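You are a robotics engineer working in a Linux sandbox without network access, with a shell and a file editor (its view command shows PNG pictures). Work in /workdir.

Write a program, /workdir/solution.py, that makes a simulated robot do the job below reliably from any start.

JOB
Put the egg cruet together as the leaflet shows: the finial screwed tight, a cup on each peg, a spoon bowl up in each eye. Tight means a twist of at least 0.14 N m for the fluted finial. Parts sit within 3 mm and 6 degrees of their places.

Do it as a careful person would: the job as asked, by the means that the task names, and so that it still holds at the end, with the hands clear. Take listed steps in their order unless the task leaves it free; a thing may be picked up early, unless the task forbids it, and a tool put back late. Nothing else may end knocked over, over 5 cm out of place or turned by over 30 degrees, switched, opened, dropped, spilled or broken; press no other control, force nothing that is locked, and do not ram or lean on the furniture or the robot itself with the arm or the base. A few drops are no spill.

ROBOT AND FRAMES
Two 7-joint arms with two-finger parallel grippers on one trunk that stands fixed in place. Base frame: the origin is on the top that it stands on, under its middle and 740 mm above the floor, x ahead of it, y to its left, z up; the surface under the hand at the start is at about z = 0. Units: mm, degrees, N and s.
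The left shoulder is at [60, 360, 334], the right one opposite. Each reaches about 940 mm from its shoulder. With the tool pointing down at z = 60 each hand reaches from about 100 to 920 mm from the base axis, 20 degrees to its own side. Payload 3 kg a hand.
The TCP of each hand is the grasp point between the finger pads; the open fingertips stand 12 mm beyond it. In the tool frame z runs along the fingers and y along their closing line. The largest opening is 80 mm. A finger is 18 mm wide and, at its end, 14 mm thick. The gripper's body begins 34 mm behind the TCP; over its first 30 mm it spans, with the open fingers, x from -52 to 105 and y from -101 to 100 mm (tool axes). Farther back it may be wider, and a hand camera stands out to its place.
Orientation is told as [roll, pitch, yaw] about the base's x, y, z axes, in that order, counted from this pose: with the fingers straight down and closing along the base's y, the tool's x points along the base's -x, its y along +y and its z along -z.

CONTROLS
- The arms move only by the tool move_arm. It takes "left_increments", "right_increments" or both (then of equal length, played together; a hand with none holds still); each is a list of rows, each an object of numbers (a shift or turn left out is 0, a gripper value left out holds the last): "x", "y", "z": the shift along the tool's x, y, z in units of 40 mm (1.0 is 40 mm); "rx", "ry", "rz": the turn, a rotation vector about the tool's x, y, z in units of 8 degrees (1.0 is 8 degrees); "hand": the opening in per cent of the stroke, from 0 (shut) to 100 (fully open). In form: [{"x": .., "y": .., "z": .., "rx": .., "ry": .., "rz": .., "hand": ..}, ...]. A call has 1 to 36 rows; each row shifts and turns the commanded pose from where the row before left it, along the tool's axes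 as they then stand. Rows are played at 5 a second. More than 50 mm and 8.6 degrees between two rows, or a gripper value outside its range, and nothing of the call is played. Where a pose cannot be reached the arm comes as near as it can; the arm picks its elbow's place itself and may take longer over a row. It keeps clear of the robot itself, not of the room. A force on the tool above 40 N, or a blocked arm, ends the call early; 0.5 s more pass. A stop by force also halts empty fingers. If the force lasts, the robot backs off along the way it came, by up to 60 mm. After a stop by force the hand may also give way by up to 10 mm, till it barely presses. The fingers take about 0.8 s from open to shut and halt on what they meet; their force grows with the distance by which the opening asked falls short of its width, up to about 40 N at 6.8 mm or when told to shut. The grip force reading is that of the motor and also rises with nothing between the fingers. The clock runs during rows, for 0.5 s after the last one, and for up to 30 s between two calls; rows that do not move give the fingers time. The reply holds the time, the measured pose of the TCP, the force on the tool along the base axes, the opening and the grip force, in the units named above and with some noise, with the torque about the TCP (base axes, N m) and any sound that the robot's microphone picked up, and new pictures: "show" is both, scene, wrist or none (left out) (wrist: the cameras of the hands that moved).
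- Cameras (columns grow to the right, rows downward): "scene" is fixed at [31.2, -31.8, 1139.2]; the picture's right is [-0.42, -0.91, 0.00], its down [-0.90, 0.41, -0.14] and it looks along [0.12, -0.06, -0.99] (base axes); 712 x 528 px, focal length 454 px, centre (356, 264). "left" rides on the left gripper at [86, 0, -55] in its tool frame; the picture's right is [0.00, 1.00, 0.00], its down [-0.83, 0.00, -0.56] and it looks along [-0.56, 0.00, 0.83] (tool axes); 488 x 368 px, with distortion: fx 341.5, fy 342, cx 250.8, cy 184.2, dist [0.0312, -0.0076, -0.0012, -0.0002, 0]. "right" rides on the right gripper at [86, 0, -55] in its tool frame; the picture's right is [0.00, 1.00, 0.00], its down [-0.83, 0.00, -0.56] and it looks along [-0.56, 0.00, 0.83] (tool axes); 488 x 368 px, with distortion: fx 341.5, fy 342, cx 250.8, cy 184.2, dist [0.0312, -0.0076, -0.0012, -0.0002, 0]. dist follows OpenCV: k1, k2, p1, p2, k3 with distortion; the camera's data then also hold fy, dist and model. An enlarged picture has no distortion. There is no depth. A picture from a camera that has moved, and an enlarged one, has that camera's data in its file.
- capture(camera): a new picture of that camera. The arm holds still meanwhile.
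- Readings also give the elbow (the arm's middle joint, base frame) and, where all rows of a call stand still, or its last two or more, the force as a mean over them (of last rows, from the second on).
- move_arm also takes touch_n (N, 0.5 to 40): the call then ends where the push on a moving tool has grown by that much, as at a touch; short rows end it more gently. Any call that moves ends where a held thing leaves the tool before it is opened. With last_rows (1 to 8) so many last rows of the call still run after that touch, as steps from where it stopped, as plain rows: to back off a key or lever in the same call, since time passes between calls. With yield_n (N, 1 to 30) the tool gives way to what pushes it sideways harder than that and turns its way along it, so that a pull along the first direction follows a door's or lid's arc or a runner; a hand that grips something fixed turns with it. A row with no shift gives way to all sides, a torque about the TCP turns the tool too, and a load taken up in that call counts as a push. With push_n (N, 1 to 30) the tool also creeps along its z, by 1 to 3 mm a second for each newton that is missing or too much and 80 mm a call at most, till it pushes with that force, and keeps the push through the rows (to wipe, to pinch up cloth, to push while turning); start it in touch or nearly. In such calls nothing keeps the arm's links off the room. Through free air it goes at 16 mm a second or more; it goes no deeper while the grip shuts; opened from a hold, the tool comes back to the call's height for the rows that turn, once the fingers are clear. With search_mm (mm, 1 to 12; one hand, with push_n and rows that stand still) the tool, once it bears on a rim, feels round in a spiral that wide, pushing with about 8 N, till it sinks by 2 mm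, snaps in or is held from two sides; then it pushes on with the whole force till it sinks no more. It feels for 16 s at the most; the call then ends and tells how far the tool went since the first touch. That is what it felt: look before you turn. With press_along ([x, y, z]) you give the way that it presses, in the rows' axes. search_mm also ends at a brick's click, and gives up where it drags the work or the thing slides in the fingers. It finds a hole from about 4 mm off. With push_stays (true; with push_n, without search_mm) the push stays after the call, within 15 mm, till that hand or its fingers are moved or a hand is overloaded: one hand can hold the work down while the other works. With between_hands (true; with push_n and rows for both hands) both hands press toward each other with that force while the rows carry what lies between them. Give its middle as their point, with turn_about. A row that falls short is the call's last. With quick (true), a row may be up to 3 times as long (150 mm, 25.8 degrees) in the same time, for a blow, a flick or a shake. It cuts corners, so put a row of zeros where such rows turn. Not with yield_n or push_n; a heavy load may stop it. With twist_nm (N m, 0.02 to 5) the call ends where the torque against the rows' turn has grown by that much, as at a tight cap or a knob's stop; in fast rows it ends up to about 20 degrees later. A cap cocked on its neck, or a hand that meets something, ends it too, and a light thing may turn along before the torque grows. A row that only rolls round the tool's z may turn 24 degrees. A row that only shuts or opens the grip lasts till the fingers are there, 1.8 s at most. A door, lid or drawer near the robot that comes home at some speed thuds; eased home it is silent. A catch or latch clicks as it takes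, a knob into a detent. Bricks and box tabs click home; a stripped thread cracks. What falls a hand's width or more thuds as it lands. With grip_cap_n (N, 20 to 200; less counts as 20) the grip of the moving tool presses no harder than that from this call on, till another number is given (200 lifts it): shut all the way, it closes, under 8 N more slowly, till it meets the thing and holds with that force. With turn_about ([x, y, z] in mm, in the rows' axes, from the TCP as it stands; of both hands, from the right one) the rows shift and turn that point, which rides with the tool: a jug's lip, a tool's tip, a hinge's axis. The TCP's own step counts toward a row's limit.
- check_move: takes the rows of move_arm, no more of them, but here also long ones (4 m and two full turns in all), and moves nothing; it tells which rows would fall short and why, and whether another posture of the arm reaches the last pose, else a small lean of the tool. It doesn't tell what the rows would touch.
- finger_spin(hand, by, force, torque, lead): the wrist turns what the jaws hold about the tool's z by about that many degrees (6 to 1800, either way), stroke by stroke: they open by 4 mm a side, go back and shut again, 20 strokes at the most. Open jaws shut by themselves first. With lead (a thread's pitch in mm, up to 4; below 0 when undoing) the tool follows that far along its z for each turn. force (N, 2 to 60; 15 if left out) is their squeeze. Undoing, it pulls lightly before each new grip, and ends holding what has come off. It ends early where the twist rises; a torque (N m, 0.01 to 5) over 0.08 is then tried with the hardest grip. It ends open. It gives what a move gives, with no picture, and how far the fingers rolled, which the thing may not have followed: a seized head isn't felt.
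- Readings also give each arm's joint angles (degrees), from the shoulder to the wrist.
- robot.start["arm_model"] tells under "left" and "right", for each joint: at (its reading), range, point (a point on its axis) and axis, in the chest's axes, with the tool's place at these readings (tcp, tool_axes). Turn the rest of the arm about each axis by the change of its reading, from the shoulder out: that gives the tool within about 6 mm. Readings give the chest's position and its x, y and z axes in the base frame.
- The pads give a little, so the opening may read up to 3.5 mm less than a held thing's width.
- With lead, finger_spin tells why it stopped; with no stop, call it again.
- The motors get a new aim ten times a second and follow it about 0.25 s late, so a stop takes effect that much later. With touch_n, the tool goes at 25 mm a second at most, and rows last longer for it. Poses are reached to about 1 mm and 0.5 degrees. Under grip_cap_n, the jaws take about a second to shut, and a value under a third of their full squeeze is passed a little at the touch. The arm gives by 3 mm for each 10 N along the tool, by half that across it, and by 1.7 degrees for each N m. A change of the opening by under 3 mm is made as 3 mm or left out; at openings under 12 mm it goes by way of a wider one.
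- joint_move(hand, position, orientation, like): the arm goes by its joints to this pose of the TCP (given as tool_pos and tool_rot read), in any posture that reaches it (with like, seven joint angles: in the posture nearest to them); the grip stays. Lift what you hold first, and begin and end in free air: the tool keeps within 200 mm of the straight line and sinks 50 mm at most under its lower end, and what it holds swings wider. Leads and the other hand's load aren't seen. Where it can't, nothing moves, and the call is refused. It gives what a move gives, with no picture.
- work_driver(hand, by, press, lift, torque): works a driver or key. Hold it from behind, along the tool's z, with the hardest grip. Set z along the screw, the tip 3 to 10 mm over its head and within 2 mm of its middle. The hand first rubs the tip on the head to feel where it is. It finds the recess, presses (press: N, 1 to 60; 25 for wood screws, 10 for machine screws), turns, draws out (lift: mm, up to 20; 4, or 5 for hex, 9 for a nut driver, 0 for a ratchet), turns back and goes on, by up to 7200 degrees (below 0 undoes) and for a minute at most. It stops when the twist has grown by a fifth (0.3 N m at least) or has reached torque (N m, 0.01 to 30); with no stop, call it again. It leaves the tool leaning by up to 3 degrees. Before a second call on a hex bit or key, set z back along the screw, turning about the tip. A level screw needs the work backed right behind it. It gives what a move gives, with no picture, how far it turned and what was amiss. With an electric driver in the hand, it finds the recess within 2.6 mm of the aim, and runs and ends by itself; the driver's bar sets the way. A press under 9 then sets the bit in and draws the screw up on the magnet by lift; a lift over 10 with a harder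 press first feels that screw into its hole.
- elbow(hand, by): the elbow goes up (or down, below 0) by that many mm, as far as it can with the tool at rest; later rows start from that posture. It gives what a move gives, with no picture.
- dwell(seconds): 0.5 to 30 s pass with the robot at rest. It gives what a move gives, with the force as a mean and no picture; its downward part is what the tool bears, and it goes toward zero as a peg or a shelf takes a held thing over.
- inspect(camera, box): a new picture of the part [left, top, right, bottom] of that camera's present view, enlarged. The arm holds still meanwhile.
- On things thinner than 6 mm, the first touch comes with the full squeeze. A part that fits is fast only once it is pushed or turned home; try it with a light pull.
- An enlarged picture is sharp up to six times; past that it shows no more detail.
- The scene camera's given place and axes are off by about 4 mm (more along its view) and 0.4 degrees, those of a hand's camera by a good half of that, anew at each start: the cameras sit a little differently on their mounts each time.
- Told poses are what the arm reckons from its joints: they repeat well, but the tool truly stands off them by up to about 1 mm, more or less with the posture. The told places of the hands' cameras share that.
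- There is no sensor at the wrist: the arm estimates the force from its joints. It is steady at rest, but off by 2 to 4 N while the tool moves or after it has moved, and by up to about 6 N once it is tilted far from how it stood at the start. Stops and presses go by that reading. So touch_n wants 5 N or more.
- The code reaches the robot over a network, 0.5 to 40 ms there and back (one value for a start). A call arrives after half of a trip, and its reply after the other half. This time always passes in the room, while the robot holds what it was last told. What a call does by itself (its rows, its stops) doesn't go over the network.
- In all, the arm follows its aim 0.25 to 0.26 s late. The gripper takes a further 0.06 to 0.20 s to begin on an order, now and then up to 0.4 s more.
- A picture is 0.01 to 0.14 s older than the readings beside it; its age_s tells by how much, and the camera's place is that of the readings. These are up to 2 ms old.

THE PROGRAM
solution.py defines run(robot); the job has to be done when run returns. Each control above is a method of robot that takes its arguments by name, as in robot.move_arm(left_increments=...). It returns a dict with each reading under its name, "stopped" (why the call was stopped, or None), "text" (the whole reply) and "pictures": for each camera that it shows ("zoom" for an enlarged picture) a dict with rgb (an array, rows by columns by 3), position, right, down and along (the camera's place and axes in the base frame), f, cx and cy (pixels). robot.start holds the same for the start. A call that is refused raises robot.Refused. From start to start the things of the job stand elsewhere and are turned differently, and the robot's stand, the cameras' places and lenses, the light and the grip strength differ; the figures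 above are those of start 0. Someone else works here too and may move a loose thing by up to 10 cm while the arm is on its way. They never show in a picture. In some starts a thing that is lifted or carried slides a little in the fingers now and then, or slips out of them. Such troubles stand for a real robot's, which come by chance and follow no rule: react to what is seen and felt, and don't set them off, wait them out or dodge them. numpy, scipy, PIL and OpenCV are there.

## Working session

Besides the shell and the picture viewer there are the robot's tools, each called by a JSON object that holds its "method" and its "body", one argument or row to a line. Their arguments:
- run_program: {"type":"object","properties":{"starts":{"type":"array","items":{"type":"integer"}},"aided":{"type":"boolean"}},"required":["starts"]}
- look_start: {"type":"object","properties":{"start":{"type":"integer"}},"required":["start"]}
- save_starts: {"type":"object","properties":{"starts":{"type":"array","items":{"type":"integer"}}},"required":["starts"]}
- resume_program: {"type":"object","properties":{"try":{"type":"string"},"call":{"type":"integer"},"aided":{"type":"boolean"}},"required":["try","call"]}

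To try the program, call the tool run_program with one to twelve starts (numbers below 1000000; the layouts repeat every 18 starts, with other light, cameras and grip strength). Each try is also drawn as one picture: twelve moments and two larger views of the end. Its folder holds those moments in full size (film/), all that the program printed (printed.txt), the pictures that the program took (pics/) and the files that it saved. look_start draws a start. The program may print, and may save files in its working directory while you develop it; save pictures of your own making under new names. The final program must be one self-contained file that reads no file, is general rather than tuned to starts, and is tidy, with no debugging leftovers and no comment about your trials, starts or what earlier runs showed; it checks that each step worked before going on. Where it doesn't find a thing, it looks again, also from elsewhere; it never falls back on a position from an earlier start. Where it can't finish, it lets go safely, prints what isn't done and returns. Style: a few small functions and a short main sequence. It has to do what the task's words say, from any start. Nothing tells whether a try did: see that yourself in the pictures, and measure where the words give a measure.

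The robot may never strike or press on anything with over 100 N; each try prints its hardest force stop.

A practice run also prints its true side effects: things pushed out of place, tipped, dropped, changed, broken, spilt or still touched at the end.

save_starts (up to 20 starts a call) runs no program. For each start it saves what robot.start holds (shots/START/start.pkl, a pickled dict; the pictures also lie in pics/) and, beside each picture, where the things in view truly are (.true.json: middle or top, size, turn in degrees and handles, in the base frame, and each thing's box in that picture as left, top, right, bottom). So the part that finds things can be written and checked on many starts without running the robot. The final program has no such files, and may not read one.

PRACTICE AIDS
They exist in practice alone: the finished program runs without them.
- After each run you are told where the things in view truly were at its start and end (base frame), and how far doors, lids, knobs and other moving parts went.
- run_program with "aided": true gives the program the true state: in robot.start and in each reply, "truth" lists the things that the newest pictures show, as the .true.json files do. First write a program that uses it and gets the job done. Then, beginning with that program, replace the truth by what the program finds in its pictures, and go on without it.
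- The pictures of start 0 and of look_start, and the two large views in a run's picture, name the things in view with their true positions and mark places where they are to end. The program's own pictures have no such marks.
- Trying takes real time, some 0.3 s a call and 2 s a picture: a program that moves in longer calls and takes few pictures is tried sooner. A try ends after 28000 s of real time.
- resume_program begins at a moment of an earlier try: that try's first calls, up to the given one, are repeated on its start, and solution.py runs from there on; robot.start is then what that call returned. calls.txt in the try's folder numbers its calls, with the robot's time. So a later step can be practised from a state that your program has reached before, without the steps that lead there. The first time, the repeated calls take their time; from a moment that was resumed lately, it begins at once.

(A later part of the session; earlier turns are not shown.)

View /workdir/runs/060_start319/film.png

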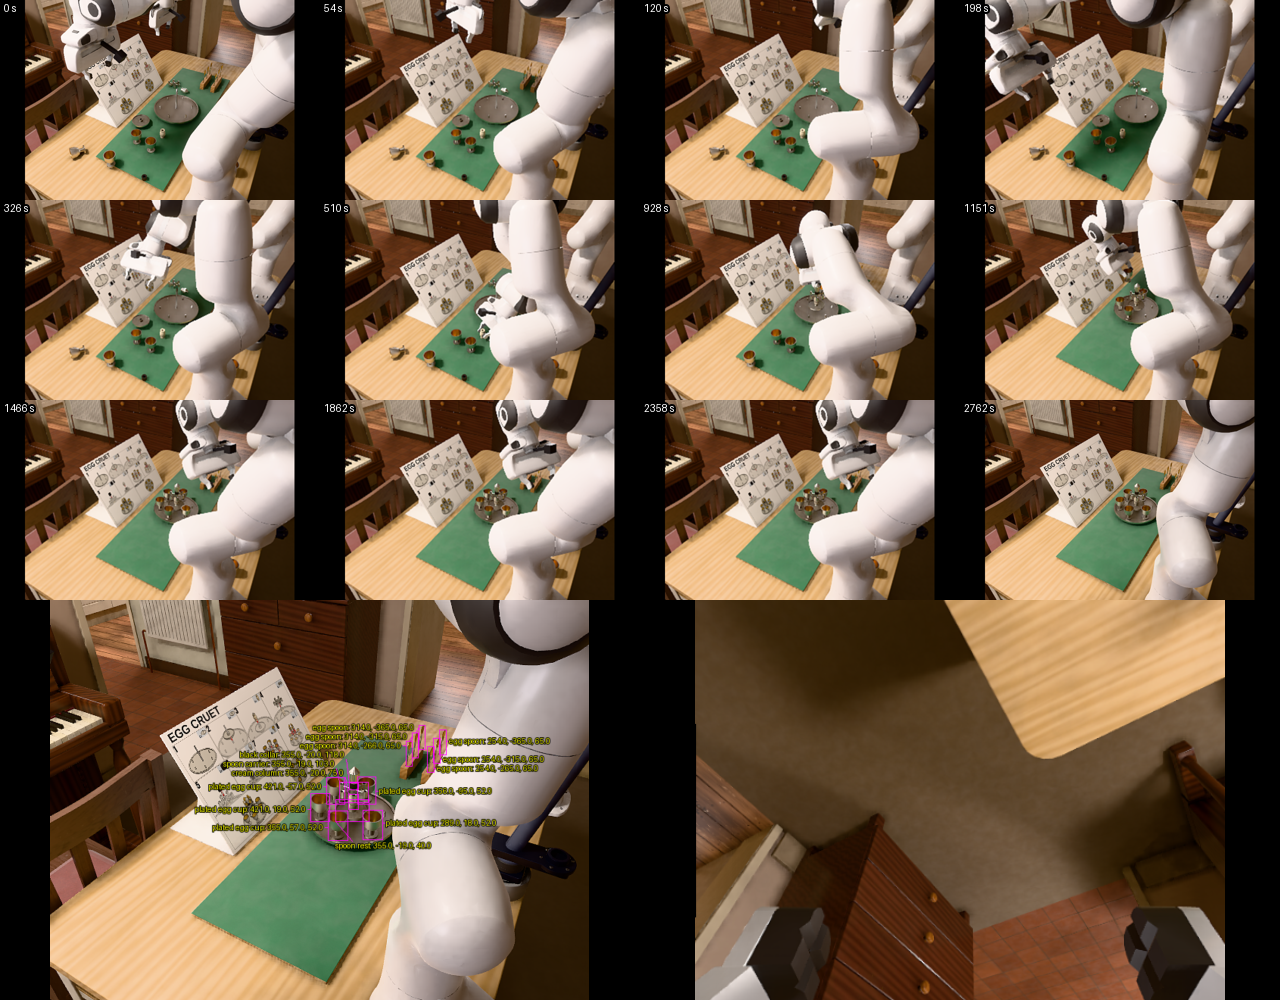

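```bash
cd /workdir; for s in 319 322; do echo == $s; cat runs/060_start$s/printed.txt; wc -l runs/060_start$s/calls.txt; done; cat src/h_plan.py
```

```text
== 319
Trying anew: the rest is not in the fingers (opening 8.7 mm)
Trying anew: the left hand did not get through: stopped in row 5 (left hand): the held thing left the tool; the commanded pose is now the measured one
Trying anew: the cup is not where it was seen
Trying anew: the left hand did not get through: out of reach
Trying anew: the cup could not be taken
Trying anew: the cup could not be taken
Trying anew: the cup could not be taken
Trying anew: the cup could not be taken
Trying anew: the cup could not be taken
Trying anew: the cup could not be taken
Giving up: the cup could not be taken. Not done: placing the cups, placing the spoons.
897 runs/060_start319/calls.txt
== 322
Trying anew: the right hand did not get through: stopped in row 5 (right hand): the held thing left the tool; the commanded pose is now the measured one
Trying anew: the right hand did not get through: out of reach
Trying anew: the cup could not be taken
Trying anew: the cup could not be taken
Trying anew: the cup could not be taken
Trying anew: the cup could not be taken
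Trying anew: the cup could not be taken
Trying anew: the cup could not be taken
Giving up: the cup could not be taken. Not done: placing the cups, placing the spoons.
1101 runs/060_start322/calls.txt
# ---------------------------------------------------------------- planning grasps and ways

class Grip:
    """A way to hold a part: the frames between the pads, its width there, and the hand's tilts by preference.

    Where the part may skew in this grip, play gives the spans and the slack within which to look for it."""

    def __init__(self, frames, width, slack, tilts, lowest=0.0, release=3.2, play=None):
        self.frames, self.tilts, self.lowest, self.play = frames, tilts, lowest, play
        self.width, self.open, self.released = width, width + 2 * slack, width + 2 * release


TILTS = (45, 38, 52, 30, 15, 0, -15, -30, -38, -45, -52, 60, -60, 70, 80, -70)
STEEP_TILTS = (90, -90, 105, -105, 120, -120, 135, -135)
SKEWS = np.array([0, 10, -10, 20, -20])
GRIPS = {"rest": [Grip([shift(z=26)], 18.6, 6, (47, 52, 42), DISH_FLOOR)],
         "column": [Grip([shift(z=22)], 22, 9, (52, 45, 60, 38, 70, 80))],
         "carrier": [Grip([shift(z=9) @ turn("z", 30)], 71, 4.5, TILTS, release=4.5,
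                          play=((5, 0, 5, 5, 10, 8), (3, 0.3, 3, 3, 4, 5)))],
         "collar": [Grip([shift(z=8)], 18.6, 9, TILTS)],
         "finial": [Grip([shift(z=21)], 25, 9, TILTS)],
         "cup": [Grip([shift(z=49)], 43, 8, TILTS)],
         "spoon": [Grip([shift(1, 0, 102) @ turn("z", side) for side in (90, 270)], 4.7, 9, (15, 30, 0, -15, -30),
                        play=((3, 0, 2, 6, 9, 0), (3, 0.7, 2, 5, 7, 0.5))),
                   Grip([shift(z=98) @ turn("z", side) for side in (0, 180)], 19.4, 6, TILTS[:8],
                        play=((3, 0, 2, 6, 9, 10), (3, 0.7, 2, 5, 7, 7)))]}
FOOT_GRIP = Grip([shift(z=1)], 32, 7, (125, -125, 132, -132, 118, -118, 140, -140, 105, -105))
RIM_GRIP = Grip([shift(z=21) @ turn("x", side) @ shift(z=31) for side in (90, -90)], 8, 9, (0,))
SPINS = {"carrier": range(0, 360, 60), "spoon": (0,)}
REVERSIBLE = ("column", "carrier", "collar")


def all_grips(thing):
    """For just moving a part: its usual grips with any tilt, and one across the ends of a part that lies."""
    if thing.overturned:
        return [FOOT_GRIP] + [RIM_GRIP] * (thing.kind == "rest")
    grips = [Grip(grip.frames, grip.width, (grip.open - grip.width) / 2, TILTS + STEEP_TILTS, grip.lowest,
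                  play=grip.play) for grip in GRIPS[thing.kind]]
    if thing.lies and thing.shape.height < 60:
        to_rim = shift(z=12.5 * (thing.kind == "cup"))
        ends = [shift(z=thing.shape.height / 2) @ turn("x", side) @ to_rim for side in (90, -90)]
        grips.append(Grip(ends, thing.shape.height, 7, (0,)))
    return grips


class Stop:
    """A pose of the tool with its joint angles and its cost."""

    def __init__(self, tool=None, angles=None, cost=np.inf):
        self.tool, self.angles, self.cost = tool, angles, cost


def above(hand, stop, height):
    tool = raised(stop.tool, height)
    return Stop(tool, hand.chain.follow(stop.angles, tool[None], 20, 1.0)[0][0])


def stop_at(hand, tool):
    (angles,), (cost,) = hand.chain.postures(tool[None])
    return Stop(tool, angles, cost)


def crowding(gap):
    return max(12 - gap, 0) ** 2 / 25 if gap > 1 else np.inf


def best_stop(hand, space, tools, gap, extra=0.0, heights=(0, 15, 35, 60, 100, 150), bound=np.inf):
    """Of these poses, each come to from above, the one that leaves the most room and strains the arm least."""
    if bound <= 0 or not len(tools):
        return Stop()
    tools = np.array(tools)
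    angles, costs = hand.chain.postures(tools)
    costs, best = costs + extra, Stop(cost=bound)
    for refused in hand.refused:
        costs += 8 * np.exp(-np.square((tools - refused)[:, :3] @ [0, 0, -200, 1] / 60).sum(1))
        costs[np.abs(tools - refused).max((1, 2)) < 0.1] = np.inf
    for index in np.argsort(costs):
        if costs[index] >= best.cost:
            break
        cost = costs[index]
        for height in heights:
            if cost < best.cost:
                cost = max(cost, costs[index] + crowding(space.round_hand(raised(tools[index], height), gap)))
        if cost < best.cost:
            cost += crowding(space.round_arm(hand.chain, angles[index]) / 3)
            cost += 2 * crowding(hand.round_robot(tools[index], angles[index]) / 4)
        if cost < best.cost:
            best = Stop(tools[index], angles[index], cost)
    return best if best.tool is not None else Stop()


def alike(kind, frames):
    """The frames with every turn that leaves a part of this kind as it was."""
    return [frame @ turn("z", spin) for frame in frames for spin in SPINS.get(kind, range(0, 360, 15))]


def grasps(thing, grip, tilt):
    """For each way to hold the thing with this tilt: its frame in the tool's, and the tool's poses that give that.

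    A thing that lies may be come to askew; the closing fingers turn it straight.
    """
    tips, flipped = np.array([(-9, 0, 12), (9, 0, 12)]), shift(z=thing.shape.height) @ turn("x", 180)
    for end, middle in product([np.eye(4), flipped][:1 + (thing.kind in REVERSIBLE)], grip.frames):
        grasp = middle @ turn("y", tilt) @ DOWN @ shift(z=-3)
        frames = [frame for frame in alike(thing.kind, [thing.frame @ end])
                  if abs((frame @ grasp)[2, 1]) < (0.7 if grip is RIM_GRIP else 0.15) and (frame @ grasp)[2, 2] < -0.45]
        if frames and not thing.lies:
            grasp = raised(grasp, max(0, grip.lowest + 1.5 - apply(grasp, tips)[:, 2].min()))
            yield inverse(grasp), [frame @ grasp for frame in frames]
        for frame in frames * thing.lies:
            lowest = max((frame @ middle)[2, 3] - 7.5, apply(frame, thing.shape.hull)[:, 2].min() + 0.9)
            tool = raised(frame @ grasp, lowest - apply(frame @ grasp, tips)[:, 2].min())
            yield inverse(tool) @ frame, [pose(tool[:3, 3], (turn("z", skew) @ tool)[:3, :3]) for skew in SKEWS]


class Plan:
    """Which hand takes a thing how, and where it lets go."""

    def __init__(self, thing=None, hand=None, grip=None, hold=None, pick=None, place=None, cost=np.inf):
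        self.thing, self.hand, self.grip, self.hold = thing, hand, grip, hold
        self.pick, self.place, self.cost = pick, place, cost


def plan_place(space, hand, kind, grip, hold, goals, bound=np.inf):
    tools = np.array(alike(kind, goals)) @ inverse(hold)
    tools = tools[(tools[:, 2, 2] < 0.1) & (np.abs(tools[:, 2, 1]) < 0.35)]
    return best_stop(hand, space, tools, grip.released, bound=bound)


def plan_transfer(scene, hands, thing, goals, bound=np.inf, grips=None):
    """The cheapest way, if any, to take the thing and let go of it at one of the goals."""
    before, after, best = scene.space(), scene.space(without=thing), Plan(cost=bound)
    skew_costs = np.abs(SKEWS) / 3 if thing.lies else 0.0
    for grip in grips or GRIPS[thing.kind]:
        tilts = grip.tilts
        if thing.lies:
            tilts = sorted(tilts, key=lambda tilt: abs(abs(tilt) - 64) + 10 * (tilt < 0))
        for rank, tilt in enumerate(tilts):
            for (hold, tools), hand in product(grasps(thing, grip, tilt), hands):
                cost = 0.15 * rank
                pick = best_stop(hand, before, tools, grip.open, skew_costs, bound=best.cost - cost)
                if pick.cost < np.inf:
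                    place = plan_place(after, hand, thing.kind, grip, hold, goals, best.cost - cost - pick.cost)
                    if place.cost < np.inf:
                        best = Plan(thing, hand, grip, hold, pick, place, cost + pick.cost + place.cost)
    return best


def clearings(scene, thing):
    """The ways for the thing to rest at the roomiest spots on the board, or for a spoon in a free hole of a rack.

    What is overturned is laid on its side; the spoon rest then falls upright by itself.
    """
    if thing.kind == "spoon":
        return scene.free_holes(thing)
    spots = apply(scene.one("board").frame, lattice((100, 340, 0, 0, 0, 0), [20] * 6)[:, :3])
    cloud = scene.space(thing).cloud
    room = cKDTree(cloud[cloud[:, 2] > BOARD_TOP + 1, :2]).query(spots[:, :2])[0]
    tilts = (83,) if thing.overturned else RESTING[thing.kind]
    return [shift(*spot) @ turn("z", yaw) @ resting(thing.kind, tilt) for spot in peaks(spots, room, 70, 3)
            for tilt in tilts for yaw in (range(0, 360, 60) if tilt % 180 else (0,))]


def cost_if(scene, hands, thing, goals, moved, frame, bound=np.inf):
    """What it would cost to take the thing to one of the goals if it, or another thing, stood in that frame."""
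    known, moved.frame = moved.frame, frame
    cost = plan_transfer(scene, hands, thing, goals, bound).cost
    moved.frame = known
    return cost


def viewpoint(space, hand, target, distance, slants=(0, 15, 30), sides=range(0, 360, 30), rolls=range(0, 360, 30)):
    """A stop whose camera looks at the target from that far, slanted from the vertical as little as may be."""
    choices = [(slant, side, roll) for slant in slants for side in (sides if slant else (0,)) for roll in rolls]
    tools = [shift(*target) @ turn("z", side) @ turn("y", slant) @ turn("z", roll - side - 90) @ shift(z=distance)
             @ turn("x", 180) @ inverse(hand.mount) for slant, side, roll in choices]
    extra = np.array([slants.index(slant) + 0.02 * rolls.index(roll) for slant, _, roll in choices])
    return best_stop(hand, space, tools, 100, extra, (0, 60))


def way_up(hand, stop, height, bend):
    """Tool poses and joint angles from over the stop up to the height; above the bend they lead away from the body."""
    low = raised(stop.tool, max(0, min(height, bend, 130) - stop.tool[2, 3]))
    rise = np.array([np.isfinite(bend) * max(0, 300 - low[0, 3]), 0, max(0, height - low[2, 3])])
    tools = np.array([shift(*share * rise) @ low for share in np.linspace(0, 1, 2 + int(rise[0] / 50))])
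    return tools, hand.chain.follow(stop.angles, tools, 20, 1.0)[0]


def room_along(space, hand, tools, angles, gap):
    room = min(min(space.round_hand(tool, gap), space.round_arm(hand.chain, step)) for tool, step in zip(tools, angles))
    return min([room] + [space.round_thing(hand.held.shape, tool @ hand.hold) for tool in tools if hand.held])


def routes(space, hand, end, lowest, gap):
    """Ways up, across by the joints, and down to the end with that opening; the roomy and low ones come first."""
    start, tight = Stop(hand.tool, hand.angles), []
    near_body, cornered = min(start.tool[0, 3], end.tool[0, 3]) < 270, bool(hand.held and start.tool[0, 3] < 180)
    for height, bend in product(np.arange(lowest, 450, 30), [0] * cornered + [np.inf] + [130] * int(near_body)):
        (up, up_angles), (down, down_angles) = (way_up(hand, stop, height, bend) for stop in (start, end))
        ends = np.clip([up_angles[-1], down_angles[-1]], hand.chain.low + 0.12, hand.chain.high - 0.12)
        angles = np.linspace(*ends, 3 + int(np.abs(ends[1] - ends[0]) @ [8, 8, 4, 8, 3, 3, 2]))
        across = hand.chain.forward(angles)[0]
        room = min(room_along(space, hand, [*up[1:-1], *across], [*up_angles[1:-1], *angles], hand.gap),
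                   room_along(space, hand, down[1:], down_angles[1:], gap),
                   *(hand.round_robot(*step) for step in zip(across[1:-1], angles[1:-1])))
        way = [*up[:-1], *across], angles[-1], [*down[-2::-1], end.tool]
        if room >= 18:
            yield way
        elif room >= 5:
            tight.append((room, way))
    yield from (way for _, way in sorted(tight, key=lambda entry: -entry[0]))
```

```bash
cd /workdir; wc -l src/*; cat src/j_cell.py
```

```text
   80 src/a_head.py
   94 src/b_shape.py
   85 src/c_parts.py
  116 src/d_view.py
  103 src/e_fit.py
  230 src/f_arm.py
  102 src/g_scene.py
  211 src/h_plan.py
  100 src/i_find.py
  174 src/j_cell.py
  242 src/k_hands.py
  250 src/l_job.py
 1787 total


# ---------------------------------------------------------------- moving about and looking

class Cell:
    """The two hands and the scene that they work in; one hand is parked while the other works."""

    def __init__(self, robot):
        self.robot, self.scene = robot, Scene()
        self.hands = [Hand(robot, side) for side in ("left", "right")]
        self.active, self.surveys = self.hands[1], 0

    def traverse(self, hand, stop, lowest, gap=80):
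        """Take the first way to the stop that the arm's own check agrees with; empty fingers arrive with that gap."""
        gap = hand.gap if hand.held else gap
        for across, angles, down in islice(routes(self.scene.space(hand.held), hand, stop, lowest, gap), 10):
            if hand.can_reach(*across, *down):
                hand.go(*across, rest=0)
                hand.untangle(angles)
                if not hand.held:
                    hand.open(gap)
                back = across[-1:] if apart(hand.aim, across[-1]) > 5 else []
                return hand.go(*back, *down, rest=3)
        raise NoWay(f"no free way for the {hand.side} hand")

    def park(self, hand):
        if apart(hand.tool, hand.parking) > 20:
            self.traverse(hand, stop_at(hand, hand.parking), 380)

    def travel(self, hand, stop, lowest=240, gap=80):
        self.park(self.hands[hand is self.hands[0]])
        self.active = hand
        self.traverse(hand, stop, lowest, gap)

    def approach(self, hand, stop, height, lowest=240, gap=80):
        """Go to that height over the stop; tells whether the arm got there and could go on down."""
        hand.refused.append(stop.tool)
        with suppress(NoWay):
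            self.travel(hand, above(hand, stop, height), lowest, gap)
            if not height or hand.can_reach(stop.tool):
                hand.refused.pop()
                return True
        return False

    def open_up(self, hand):
        """Open the empty fingers as far as there is room, for a free view."""
        space = self.scene.space()
        free = list(takewhile(lambda gap: space.round_hand(hand.tool, gap) > 12, np.linspace(hand.gap, 80, 9)))
        hand.open(max(free, default=hand.gap))

    def go_and_view(self, point, distance, **options):
        """Bring a camera, that of the working hand if it can, to look at the point; gives its hand."""
        for hand in 2 * sorted(self.hands, key=lambda hand: hand is not self.active):
            stop = viewpoint(self.scene.space(), hand, point, distance, **options)
            if stop.cost < 3 and self.approach(hand, stop, 0, 240 if self.scene.one("leaflet") else 380):
                return hand
        raise NoWay("there is no place to look from")

    def find_stand(self):
        """Find the stand and the board that it stands on."""
        for y in (0, -250, 250):
            view, guess = self.go_and_view((350, y, 0), 520, rolls=(0, 180)).look(), shift(350, y, BOARD_TOP)
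            fit = locate([view], SHAPES["stand"], guess, guess, (160, 280, 0, 0, 0, 0), (50, 50, 3, 0, 0, 0), 4, 8)
            place = shift(*fit.frame[:2, 3], BOARD_TOP)
            board = locate([view], SHAPES["board"], place, place, (0, 0, 0, 0, 0, 30), (2, 2, 3, 0, 0, 20), 4)
            if fit.share > 0.35 and board.share > 0.5:
                frame = place @ turn("z", heading(board.frame[:, 0]))
                self.scene.things += [Thing("stand", frame), Thing("board", frame)]
                return
        raise Trouble("the stand was not found")

    def set_up_camera(self, hand):
        """Learn how the hand's camera sits, from views of the stand; gives the stand's frame as this arm sees it."""
        stand, views = self.scene.one("stand").frame, []
        for side, height in ((-100, 285), (0, 185), (100, 235), (-50, 210), (50, 260)):
            side = side * np.sign(hand.chain.shoulder[1]) + heading(stand[:3, 3] - hand.chain.shoulder)
            tool = shift(*stand[:2, 3], height) @ turn("z", side) @ shift(x=-15) @ turn("y", 12) @ DOWN
            self.travel(hand, stop_at(hand, tool), 240 if views else 380)
            views.append(hand.look())
            if len(views) >= 3:
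                with suppress(Trouble):
                    hand.mount_error, stand = calibrate(views, stand)
                    return stand
        raise Trouble(f"the {hand.side} camera could not be set up")

    def find_leaflet(self):
        """The leaflet stands behind the board, in the arms' way."""
        board, views = self.scene.one("board"), []
        guess = board.frame @ shift(BOARD_HALF[0] + 70, 0, -BOARD_TOP)
        for y in (-130, 130, 0, 260, -260):
            views.append(self.go_and_view(apply(guess, (-90, y, 0)), 520, rolls=(180, 0, 150, 210)).look())
            views[-1].block(apply(board.frame, board.shape.hull), 3)
            fit = locate(views, SHAPES["leaflet"], guess, guess, (70, 150, 0, 0, 0, 20), (50, 50, 0, 0, 0.3, 10), 6, 6)
            if len(views) > 1 and fit.share > 0.75 - 0.05 * len(views):
                self.scene.things.append(Thing("leaflet", fit.frame))
                return
        raise Trouble("the leaflet was not found")

    def set_up(self):
        self.scene = Scene()
        self.find_stand()
        frame = np.mean([self.set_up_camera(hand) for hand in self.hands[::-1]], axis=0)
        self.scene.one("stand").frame = self.scene.one("board").frame = frame
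        self.scene.things += [Thing("spoon", hole) for hole in self.scene.free_holes()]
        self.find_leaflet()
        for _ in range(2):
            self.survey()

    def survey(self):
        """Look the whole table over; later rounds look from other places, more keenly, and only while parts lack."""
        offset = np.array([(0, 0), (50, -150), (-50, 110)][self.surveys % 3])
        for place in ((100, -280), (-150, -280), (-150, 60), (-150, 400), (100, 400), (100, 60)):
            if self.scene.lacking():
                with suppress(Trouble):
                    self.look_over(apply(self.scene.one("board").frame, (*place + offset, 0)))
        self.surveys, self.scene.lost = self.surveys + 1, []

    def search(self):
        """Look for the parts that have gone from their places: near there first, then everywhere."""
        places, self.scene.lost = self.scene.lost, []
        for place in places:
            if self.scene.lacking():
                with suppress(Trouble):
                    self.look_over(place)
        if places and self.scene.lacking():
            self.survey()

    def look_over(self, point):
        """Bring the scene up to date round the point: forget the parts that are gone, and enter new ones."""
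        hand, scene = self.go_and_view(point, 420, rolls=(0, 180, 30, -30, 150, 210, 90, -90)), self.scene
        view, loose = hand.look(), scene.loose(*RESTING)
        for spoon in [Thing("spoon", hole) for hole in scene.free_holes()]:
            if len(scene.all("spoon")) < COUNTS["spoon"] and view.shows(view.project(spoon.middle)):
                scene.things += [spoon] * self.sees(hand, spoon)
        reach, contrast = (280, 0.055) if self.surveys and scene.lacking() else (170, 0.08)
        hide_surroundings(view, scene, self.hands, reach)
        hide(view, [thing for thing in scene.things if thing not in loose])
        for thing in sorted(loose, key=lambda thing: -thing.middle[2]):
            fit = Fit([view], thing.shape, thing.frame, 2.0)
            if fit.shown < 0.6 or fit.share > 0.55 or self.confirm(hand, thing):
                hide(view, [thing], 3)
        for _ in range(16):
            pixel, busy = view.busiest(8 * view.scale(point), contrast)
            if busy < (0.12 if scene.lacking() else 0.35):
                break
            spot = view.ground(pixel, scene.floor(view.ground(pixel, 25)) + 16)
            zoom = hand.look(spot[None], 60)
            hide_surroundings(zoom, scene, self.hands, reach, 0 if scene.strayed & scene.lacking() else 5)
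            hide(zoom, scene.things, 0.5)
            view.block(spot + 18 * ring(18, 5))
            if thing := identify(zoom, scene, spot):
                scene.things.append(thing)
                hide(view, [thing], 3)

    def close_up(self, hand, thing, margin):
        """An enlarged view of the thing, without what stands before it."""
        view = hand.look(apply(thing.frame, thing.shape.hull), margin)
        reach = np.linalg.norm(thing.middle - view.eye) - 15
        hide(view, [other for other in self.scene.all(*GRIPS) if np.linalg.norm(other.middle - view.eye) < reach], 0.5)
        return view

    def sees(self, hand, thing):
        """Look closely whether a loose part is near its known place; if so, fit it anew."""
        view = self.close_up(hand, thing, 14)
        fit = refit_in_rack(view, thing) if thing.kind == "spoon" else refit(view, self.scene, thing, 8)
        if seen := bool(fit.share > LEAST_SHARE["bowl" if thing.kind == "spoon" else thing.kind] - 0.07):
            thing.frame = fit.frame
        return seen

    def confirm(self, hand, thing):
        """Whether a loose part is still near its known place; else it is forgotten."""
        if not self.sees(hand, thing):
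            self.scene.drop(thing)
        return thing in self.scene.things
```

```bash
cd /workdir; cat src/k_hands.py
```

```text
# ---------------------------------------------------------------- taking and placing

SQUEEZE, HOVER = 20, 60
SLIDES = {"collar": 7, "spoon": 28}  # so far over its seat a threaded part may be let go, to spare the fingers room


def choose_plan(cell, things, goals, bound, grips=None):
    """The best plan for any of the things that the arm's own check agrees with, or None; goes over the thing."""
    for _ in range(8):
        best = Plan(cost=bound)
        for thing in things:
            if best.cost > 2.5:
                plan = plan_transfer(cell.scene, cell.hands, thing, goals, best.cost, grips)
                best = plan if plan.thing else best
        if not best.thing:
            break
        if cell.approach(best.hand, best.pick, HOVER, gap=best.grip.open):
            return best
    return None


def gripped(hand):
    return max(1.5, hand.held_by.width - 5) < hand.gap < hand.held_by.width + 3


def check_grip(hand):
    if not gripped(hand):
        raise Trouble(f"the {hand.held.kind} is not in the fingers (opening {hand.gap} mm)")


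def take(cell, plan):
    """From above the thing: look, go down, grip it and lift it."""
    hand, thing, known = plan.hand, plan.thing, plan.thing.frame
    cell.open_up(hand)
    if not cell.confirm(hand, thing):
        hand.refused.append(plan.pick.tool)
        raise Trouble(f"the {thing.kind} is not where it was seen")
    tool = thing.frame @ inverse(known) @ plan.pick.tool
    if np.linalg.norm(untwist(inverse(tool) @ plan.pick.tool)[3:]) > 20:
        raise Trouble(f"the {thing.kind} has turned")
    if cell.scene.space().round_hand(tool, plan.grip.open) < 0.5:
        raise Trouble(f"there is no room for the fingers at the {thing.kind}")
    hand.open(plan.grip.open)
    hand.go(raised(tool, HOVER - 10), rest=0)
    if not hand.move(tool, stride=20, touch_n=9) and apart(hand.tool, tool) > 2:
        hand.refused.append(plan.pick.tool)
        raise Trouble(f"the fingers met something at the {thing.kind}")
    hand.settle(tool)
    hand.grip(0, SQUEEZE)
    hand.held, hand.hold, hand.held_by, thing.seat = thing, plan.hold, plan.grip, None
    check_grip(hand)
    hand.go(raised(tool, RACK_TOP + 12 if thing.kind == "spoon" else 25), stride=15)
    check_grip(hand)


def see_held(hand, also=(), caution=1.0):
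    """A view of the held thing and its frame: near where it was thought to be, unless it has clearly slid."""
    check_grip(hand)
    shape = hand.held.shape
    view = hand.look(np.vstack([apply(hand.tool @ hand.hold, shape.hull), *also]), 8)
    frame, pivot = view.tool @ hand.hold, view.tool
    reach = 15 if hand.held.kind == "column" else 6
    spans, slack = hand.held_by.play or ((reach, 0, reach, 0, 12, 0), (3, 0.3, 3, 0.7, 4, 0.7))
    likely = np.divide(slack, 5 * caution)
    if hand.held_by.play:
        pivot = pivot @ turn("y", np.degrees(np.arctan2(hand.hold[0, 2], hand.hold[2, 2])))
        likely[5] = slack[5]
    usual = refine([view], shape, frame, pivot, likely, reach=1.2)
    slid = locate([view], shape, frame, pivot, spans, slack, 1.0, 4)
    deeper = abs((slid.frame - usual.frame)[:3, 3] @ view.camera[:3, 2])
    doubt = caution * (0.1 * abs(usual.evidence) + 6) + shape.spacing * (deeper / 2) ** 3
    fit = slid if slid.evidence > usual.evidence + doubt or slid.share > max(usual.share + 0.28, 0.6) else usual
    return view, fit.frame if fit.share > LEAST_SHARE[hand.held.kind] - 0.1 else frame


def measure_hold(hand, caution=1.0):
    view, frame = see_held(hand, caution=caution)
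    hand.hold = inverse(view.tool) @ frame


def gauge_spoon(cell, hand, seat):
    """Measure how the spoon sits in the fingers where its handle shows best: over the bare board, near the seat."""
    eye, board = (inverse(hand.hold) @ hand.mount)[:3, 3], cell.scene.one("board").frame
    places = np.array(list(product((0, 60, -60, 110), (-168, 168), range(-120, 121, 30))))
    tools = [shift(*apply(board, (x, y, 0))) @ turn("z", heading(seat[:, 0]) + yaw) @ shift(*eye * 110 / eye[2])
             @ inverse(hand.hold) for x, y, yaw in places]
    detours = np.abs(places[:, 2]) / 60 + [apart(tool, hand.tool) / 200 for tool in tools]
    for _ in range(3):
        stop = best_stop(hand, cell.scene.space(hand.held), tools, hand.gap, detours, (0,))
        if stop.tool is not None and cell.approach(hand, stop, 0, 100):
            return measure_hold(hand, 0.2)
    measure_hold(hand)


def line_up(cell, hand, goals, clearance):
    """Bring the held thing right over one of the goals, just clear of its pin; gives that goal."""
    for _ in range(6):
        space = cell.scene.space(hand.held)
        stop = plan_place(space, hand, hand.held.kind, hand.held_by, hand.hold, goals)
        if stop.tool is None:
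            raise NoWay(f"there is no way to place the {hand.held.kind} as it is held")
        if cell.approach(hand, stop, clearance + 16, 100):
            goal = stop.tool @ hand.hold
            if hand.held.kind != "spoon":
                measure_hold(hand)
            tool = goal @ inverse(hand.hold)
            if space.round_hand(tool, hand.held_by.released) > 1 and apart(tool, stop.tool) < 15:
                hand.settle(raised(tool, clearance + 6))
                return goal
    raise Trouble(f"the {hand.held.kind} could not be lined up")


def lower(hand, goal, clearance, may_search):
    """Let the held thing down over its pin until it rests; tells whether it came down all the way."""
    tool, searches = goal @ inverse(hand.hold), 0
    while searches < 3:
        before = hand.tool[2, 3] - tool[2, 3]
        hand.move(raised(tool, -3), stride=5, touch_n=12)
        check_grip(hand)
        height = hand.tool[2, 3] - tool[2, 3]
        if height > 2.5 and (height > clearance - 4 or height > before - 3):
            if not may_search:
                return False
            hand.move(hand.aim, rest=3, push_n=10, search_mm=5, press_along=(-hand.tool[2, :3]).tolist())
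            height, searches = hand.tool[2, 3] - tool[2, 3], searches + 1
        if height <= min(7, clearance / 2 + 0.5) or height > clearance - 2:
            return height < clearance - 1.5
        tool = shift(*hand.tool[:2, 3] - tool[:2, 3]) @ tool
    return False


def let_go(cell, hand, frame=None):
    """Open just enough and rise clear; the thing is then where it was held, or in that frame."""
    thing, hand.held = hand.held, None
    thing.frame = hand.tool @ hand.hold if frame is None else frame
    hand.grip(hand.held_by.released)
    hand.go(raised(hand.tool, HOVER), stride=15)
    cell.open_up(hand)


def as_it_hangs(hand, goals):
    """The frames in which the held thing touches the board at the goals' spots when the hand is upright."""
    frame = DOWN @ hand.hold
    frame = raised(frame, BOARD_TOP - min(apply(frame, hand.held.shape.hull)[:, 2].min(), -15))
    return [shift(*goal[:2, 3]) @ turn("z", yaw) @ frame for goal in goals for yaw in range(0, 360, 90)]


def set_down(cell, hand, goals):
    """Lay the held thing on the board, or stand a spoon in a rack, at one of the goals."""
    if hand.held.kind == "spoon":
        return seat_spoon(cell, hand, goals, SHAPES["hole"], BOARD_TOP + RACK_TOP)
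    try:
        goal = line_up(cell, hand, goals, 5)
    except NoWay:
        goal = line_up(cell, hand, as_it_hangs(hand, goals), 5)
    for _ in range(2):
        hand.move(raised(goal @ inverse(hand.hold), -0.5), stride=3, touch_n=6)
        if (hand.tool @ hand.hold - goal)[2, 3] < 2:
            break
    let_go(cell, hand, goal)


def seat_on_pin(cell, hand, seats, pin_top):
    """Put the held part over the rod or a peg, down to one of the seats; gives that seat.

    Feeling round for the pin can drag the board, so that comes only after lining up anew has not helped.
    """
    slide = SLIDES.get(hand.held.kind, 0)
    clearance = pin_top - seats[0][2, 3] - slide
    for attempt in range(4):
        goal = line_up(cell, hand, [raised(seat, slide) for seat in seats], clearance)
        if lower(hand, goal, clearance, attempt > 1):
            let_go(cell, hand)
            return raised(goal, -slide)
        hand.go(raised(hand.tool, clearance + 16 - (hand.tool @ hand.hold)[2, 3] + goal[2, 3]), stride=10)
    raise Trouble(f"the {hand.held.kind} does not go on")


def threading(view, eye, spoon):
    """How much better an eye's rim shows before the spoon than behind it; about 0 if the handle is elsewhere."""
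    points, directions = placed_outline(view, SHAPES["eye"], eye)
    met = view.nearest_edges(points, directions, max(1.0, 0.3 * view.scale(points.mean(0))))[2]
    rays = points[:, None] + np.arange(1, 120)[:, None] * unit(view.eye - points)[:, None]
    forward = twist(np.r_[0, 0, 97, 6 * unit(np.cross(apply(inverse(spoon), view.eye), UP))]) @ shift(z=-97)
    behind, before = (SHAPES["spoon"].contains(apply(inverse(one), rays)).any(1) for one in (spoon, spoon @ forward))
    shown, hidden = (met[part].sum() / max(1, part.sum()) for part in (before & ~behind, behind))
    return shown - hidden


def ways_to_socket(hand, socket, top):
    """The level ways from the held spoon's handle to the socket, as gauged and as seen now; its spin; its threading."""
    view, seen = see_held(hand, [top])
    gauged, known, fingers = view.tool @ hand.hold, shift(*top - socket.height * UP), view.blocked.copy()
    hide(view, [Thing("spoon", gauged)], 0.4)
    fit = locate([view], socket, known, known, (2.5, 2.5, 0, 0, 0, 0), (2, 2, 0.1, 0, 0, 0), 0.4)
    place, view.blocked = fit.frame if fit.share > 0.36 else known, fingers
    ways = [(place[:3, 3] - apply(spoon, max(0, top[2] - spoon[2, 3]) * UP))[:2] for spoon in (gauged, seen)]
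    threaded = threading(view, place, gauged) if socket is SHAPES["eye"] else 1.0
    return *ways, untwist(inverse(gauged) @ seen)[5], threaded


def enter_socket(hand, socket, top, attempt):
    """Aim the handle at the socket and put its end in; gives its spin if it is seen to be in, else lifts it out."""
    most_spin, least = (2, 0.2) if attempt < 3 else (np.inf, 0.1)
    for limit in (0.5, 0.7, 0.9, 1.2):
        way, seen_way, spin, threaded = ways_to_socket(hand, socket, top)
        if abs(spin) > most_spin or threaded < least or (attempt == 0 and np.linalg.norm(way - seen_way) > 2.5):
            return None
        if np.linalg.norm(way) < limit:
            break
        better = shift(*0.9 * way) @ hand.aim
        hand.go(raised(better, 8), better, stride=4, rest=3)
    start = hand.aim
    if hand.move(raised(start, top[2] - 13 - (hand.tool @ hand.hold)[2, 3]), stride=3, touch_n=8):
        _, seen_way, spin, threaded = ways_to_socket(hand, socket, top)
        if np.linalg.norm(seen_way) < 4 and abs(spin) < 2 * most_spin and threaded > least:
            return spin
    hand.go(raised(start, 10), stride=10)
    return None


def seat_spoon(cell, hand, seats, socket, height, drag=np.eye(4)):
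    """Stand the held spoon in one of the seats, through the socket that ends at that height; gives where it stands.

    On its way down the spoon is turned straight, and takes the socket along by the motion drag.
    """
    space, drop = cell.scene.space(hand.held), min(SLIDES["spoon"], height - seats[0][2, 3] - 25)
    for attempt in range(6):
        gauge_spoon(cell, hand, seats[0])
        goal = line_up(cell, hand, [raised(seat, drop) for seat in seats], height - seats[0][2, 3] - drop)
        spin = enter_socket(hand, socket, np.r_[goal[:2, 3], height], attempt)
        if spin is not None:
            seat, spoon = drag @ raised(goal, -drop), drag @ hand.aim @ hand.hold @ turn("z", -spin)
            home = raised(spoon, (seat - spoon)[2, 3]) @ inverse(hand.hold)
            tools = [raised(home, left) for left in np.linspace(min(4, drop), drop, 7)]
            free = [tool for tool in tools if space.round_hand(tool, hand.held_by.released) > 5]
            hand.move((free + tools[-1:])[0], stride=5, touch_n=8)
            let_go(cell, hand, seat)
            return seat
    raise Trouble("the spoon does not go in")
```

```bash
cd /workdir; cat src/l_job.py
```

```text
# ---------------------------------------------------------------- the job

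STACK = ("rest", "column", "carrier", "collar", "finial")
SEATED_SHARE = {"rest": 0.25, "column": 0.4, "carrier": 0.4, "collar": 0.5, "finial": 0.37, "cup": 0.47, "bowl": 0.52}
THREAD, PITCH, TORQUES = 7.0, 1.25, (0.2, 0.2, 0.2, 0.2, 0.17, 0.17, 0.15)


def free_seats(cell, kind):
    """The frames in which a part of this kind is still to be let go."""
    stand = cell.scene.one("stand").frame
    if kind in STACK:
        below = sum(SHAPES[part].height for part in STACK[:STACK.index(kind)])
        seats = [stand @ shift(z=TRAY_FLOOR + below + THREAD * (kind == "finial"))]
    elif kind == "cup":
        seats = [stand @ peg @ shift(z=TRAY_FLOOR) for peg in PEGS]
    else:
        depth = SHAPES["rest"].height + SHAPES["column"].height - DISH_FLOOR
        seats = [raised(cell.scene.one("carrier").frame, -depth) @ eye @ turn("z", 180) for eye in EYES]
    taken = [thing.seat for thing in cell.scene.all(kind) if thing.seat is not None]
    return [seat for seat in seats if all(np.linalg.norm((seat - other)[:2, 3]) > 12 for other in taken)]


def make_room(cell, thing, goals, bound):
    """Lay the thing where it is better to take, or else put aside the neighbour that is most in the way."""
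    scene, cost = cell.scene, partial(cost_if, cell.scene, cell.hands, thing, goals)
    moves = [(thing, [spot for spot in clearings(scene, thing) if thing.overturned or cost(thing, spot, 4) < 4])]
    movable = scene.loose(*RESTING) + scene.all("cup") * scene.on_tray(thing)
    without = {other: cost(other, shift(z=-500)) for other in movable
               if 0 < apart(other.frame, thing.frame) < 170 and not other.put_aside}
    neighbours = sorted(without, key=lambda other: (without[other], apart(other.frame, thing.frame)))
    for mover, frames in moves + [(other, clearings(scene, other)) for other in neighbours if without[other] <= bound]:
        if plan := frames and choose_plan(cell, [mover], frames, bound, all_grips(mover)):
            take(cell, plan)
            mover.put_aside = True
            return set_down(cell, plan.hand, frames)


def choices(cell, kind):
    """Lists of goals to plan for, in turn; spoons go far from the right arm first."""
    goals = [raised(seat, SLIDES.get(kind, 0)) for seat in free_seats(cell, kind)]
    goals.sort(key=lambda goal: -np.linalg.norm(goal[:3, 3] - cell.hands[1].chain.shoulder))
    return [[goal] for goal in goals] if kind == "spoon" else [goals]


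def fetch(cell, kind):
    """Find a loose part of this kind and pick it up; gives the place that the grip was chosen for."""
    scene = cell.scene
    for bound in (7, 7, *[np.inf] * 4):
        cell.search()
        if not scene.loose(kind):
            cell.survey()
        if not scene.loose(kind):
            raise Trouble(f"no loose {kind} was found")
        things = list(filter(scene.on_tray, scene.loose(kind))) or scene.loose(kind)
        first = min(things, key=lambda thing: (not thing.lies, -round(thing.middle[0] / 30), -thing.middle[1]))
        if kind != "spoon":
            with suppress(NoWay):
                cell.look_over(first.middle)
        if first in scene.things:
            things = sorted(set(things) & set(scene.things), key=lambda thing: apart(thing.frame, first.frame))
            for goals in choices(cell, kind):
                if plan := choose_plan(cell, things, goals, bound):
                    take(cell, plan)
                    return plan.place.tool @ plan.hold
            make_room(cell, first, sum(choices(cell, kind), []), bound)
    raise Trouble(f"the {kind} could not be taken")


def seen_in_seat(cell, hand, thing, seat):
    """Look whether the part stands in this seat; if so, enter it there."""
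    thing.frame, kind, swing = (seat, "bowl", 5) if thing.kind == "spoon" else (seat, thing.kind, 0)
    view, pivot = cell.close_up(hand, thing, 10), seat @ shift(z=58 if swing else 0)
    spin = 28 if kind == "carrier" else 3 * swing
    spans, slack = (2, 2, 0, swing, swing, spin), (2, 2, 0.5, 0.5 + swing, 0.5 + swing, 5 + spin / 3)
    fit = locate([view], SHAPES[kind], seat, pivot, spans, slack)
    if fit.share < SEATED_SHARE[kind] or fit.shown < 0.3:
        return False
    thing.seat = seat
    if thing.kind == "carrier":
        thing.frame = shift(*seat[:3, 3]) @ turn("z", heading(fit.frame[:, 0]))
    return True


def check_seated(cell, thing, seat):
    """Make sure that the part stands in its seat, if need be from other sides; else forget it."""
    outward = heading(seat[:3, 3] - cell.scene.one("stand").frame[:3, 3]) if thing.kind not in STACK else 180
    for side in (None, outward, outward + 60, outward - 60):
        with suppress(NoWay):
            hand = cell.active if side is None else cell.go_and_view(
                apply(seat, thing.shape.height / 2 * UP), 260, slants=(40, 25), sides=(side, side + 20, side - 20))
            if seen_in_seat(cell, hand, thing, seat):
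                return
    cell.scene.drop(thing)
    raise Trouble(f"the {thing.kind} is not seen in its place")


def recover(cell):
    """After trouble: lay down what is still held, get clear, and see whether what slipped fell into its seat."""
    hand, thing = cell.active, cell.active.held
    if thing and gripped(hand):
        return set_down(cell, hand, clearings(cell.scene, thing))
    if thing:
        thing.frame, hand.held = hand.tool @ hand.hold, None
        hand.grip(max(hand.gap + 6, hand.held_by.released))
    hand.move(raised(hand.tool, np.clip(220 - hand.tool[2, 3], 0, 100)), stride=20)
    cell.open_up(hand)
    if (easy := stop_at(hand, hand.tool)).cost < np.inf:
        hand.untangle(easy.angles)
    if thing:
        seats = free_seats(cell, thing.kind)
        under = [seat for seat in seats if np.linalg.norm((seat - thing.frame)[:2, 3]) < 10]
        check_seated(cell, thing, under[0]) if under else cell.scene.drop(thing)


def see_carrier(cell):
    """Look how the carrier is turned; it gives way to the lightest push."""
    carrier = cell.scene.one("carrier")
    view = cell.go_and_view(carrier.middle, 250).look(apply(carrier.frame, carrier.shape.hull), 8)
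    hide(view, cell.scene.all("collar", "finial", "spoon"), 0.5)
    fit = locate([view], carrier.shape, carrier.seat, carrier.seat, (2, 2, 0, 0, 0, 28), (2, 2, 0.5, 0, 0, 20))
    if fit.share > SEATED_SHARE["carrier"]:
        carrier.frame = shift(*carrier.seat[:3, 3]) @ turn("z", heading(fit.frame[:, 0]))


def seat_in_carrier(cell, hand, seats):
    """Put the held spoon through its eye, and with it turn the carrier back if that is off its place."""
    carrier = cell.scene.one("carrier")
    off = untwist(inverse(carrier.seat) @ carrier.frame)[5]
    back = carrier.seat @ turn("z", np.clip(-off, -8, 8) * (abs(off) > 2)) @ inverse(carrier.seat)
    return seat_spoon(cell, hand, seats, SHAPES["eye"], carrier.frame[2, 3] + SHAPES["eye"].height, back)


def put_in_place(cell, kind):
    """Take one part of this kind, unless it is in the hand already, to a free seat."""
    if not free_seats(cell, kind):
        return
    if kind == "spoon" and not cell.active.held:
        with suppress(NoWay):
            see_carrier(cell)
    planned = None if cell.active.held else fetch(cell, kind)
    hand, thing, seats = cell.active, cell.active.held, free_seats(cell, kind)
    if thing.kind != kind:
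        raise Trouble(f"the {thing.kind} is still in the hand")
    if kind == "spoon":
        seat = seat_in_carrier(cell, hand, seats if planned is None else [min(seats, key=partial(apart, planned))])
    else:
        seat = seat_on_pin(cell, hand, seats, BOARD_TOP + (PEG_TOP if kind == "cup" else ROD_TOP))
    check_seated(cell, thing, seat)
    if not free_seats(cell, kind):
        for mistaken in cell.scene.loose(kind):
            cell.scene.drop(mistaken)


def persist(cell, step, *arguments, tries=8):
    """Do a step, and try it anew after trouble."""
    for left in reversed(range(tries)):
        try:
            return step(cell, *arguments)
        except Exception as trouble:
            if not left:
                raise
            print(f"Trying anew: {trouble}")
            with suppress(Exception):
                recover(cell)


def fill(cell, kind):
    """Put parts of this kind in place until none of their seats is free."""
    for _ in range(COUNTS[kind] + 4):
        persist(cell, put_in_place, kind)
    if free_seats(cell, kind):
        raise Trouble(f"a place for a {kind} is still empty")


def spin_finial(cell, degrees, torque):
    """Turn the finial by its flutes; tells whether that torque was reached."""
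    finial, (grip,) = cell.scene.one("finial"), GRIPS["finial"]
    tools = [frame @ grip.frames[0] @ shift(z=2) @ DOWN for frame in alike("finial", [finial.frame])]
    for hand in 2 * sorted(cell.hands, key=lambda hand: hand is not cell.active):
        stop = best_stop(hand, cell.scene.space(), tools, grip.open)
        if stop.tool is not None and cell.approach(hand, stop, 45, 200, grip.open):
            break
    else:
        raise NoWay("the finial is out of reach")
    hand.go(stop.tool, stride=20, touch_n=8)
    hand.settle(stop.tool)
    hand.grip(0, 200)
    if abs(hand.gap - grip.width) > 3.5:
        raise Trouble("the finial is not between the fingers")
    lead = float(np.copysign(PITCH, degrees))
    hand.read(cell.robot.finger_spin(hand=hand.side, by=degrees, force=15, torque=torque, lead=lead))
    hand.aim, tight = hand.tool, "rose to the torque" in (hand.reply["stopped"] or "")
    sunk = np.clip((finial.seat - finial.frame + stop.tool - hand.tool)[2, 3], 0, THREAD)
    finial.frame = raised(finial.seat, -sunk)
    hand.grip(grip.open)
    hand.go(raised(hand.tool, HOVER), stride=15)
    return tight


def finial_gap(cell):
    """Look from the side how far the finial stands over the collar."""
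    finial = cell.scene.one("finial")
    hand, middle = cell.go_and_view(finial.middle, 240, slants=(45, 35)), raised(finial.seat, -THREAD / 2)
    view = hand.look(apply(finial.frame, finial.shape.hull), 20)
    fit = locate([view], finial.shape, middle, middle, (0, 0, 5, 0, 0, 0), (0.3, 0.3, 8, 0.3, 0.3, 0))
    return (fit.frame - finial.seat)[2, 3] + THREAD


def tighten(cell):
    """Screw the finial down until it takes the torque; where it binds too high up, ease it back first."""
    finial = cell.scene.one("finial")
    for torque in TORQUES:
        if spin_finial(cell, 1500, torque):
            if min(finial_gap(cell), THREAD - apart(finial.frame, finial.seat)) < 2.5:
                finial.frame = raised(finial.seat, -THREAD)
                return
            spin_finial(cell, -400, 0.3)
    raise Trouble("the finial is not tight")


def get_clear(cell):
    """Empty the hand, on a free spot or else right below, and take it out of the way."""
    hand = cell.active
    for _ in range(2):
        with suppress(Exception):
            if hand.held:
                recover(cell)
    with suppress(Exception):
        if hand.held:
            hand.move(raised(hand.tool, -hand.tool[2, 3]), stride=10, touch_n=6)
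            let_go(cell, hand)
        hand.move(raised(hand.tool, np.clip(220 - hand.tool[2, 3], 0, 200)), stride=20)
        cell.park(hand)


def run(robot):
    cell = Cell(robot)
    steps = {"finding the parts": partial(persist, cell, Cell.set_up),
             **{f"placing the {kind}": partial(fill, cell, kind) for kind in STACK},
             "tightening the finial": partial(persist, cell, tighten),
             **{f"placing the {kind}s": partial(fill, cell, kind) for kind in ("cup", "spoon")}}
    try:
        for name in list(steps):
            steps[name]()
            del steps[name]
    except Exception as trouble:
        print(f"Giving up: {trouble}. Not done: {', '.join(steps)}.")
    get_clear(cell)
```

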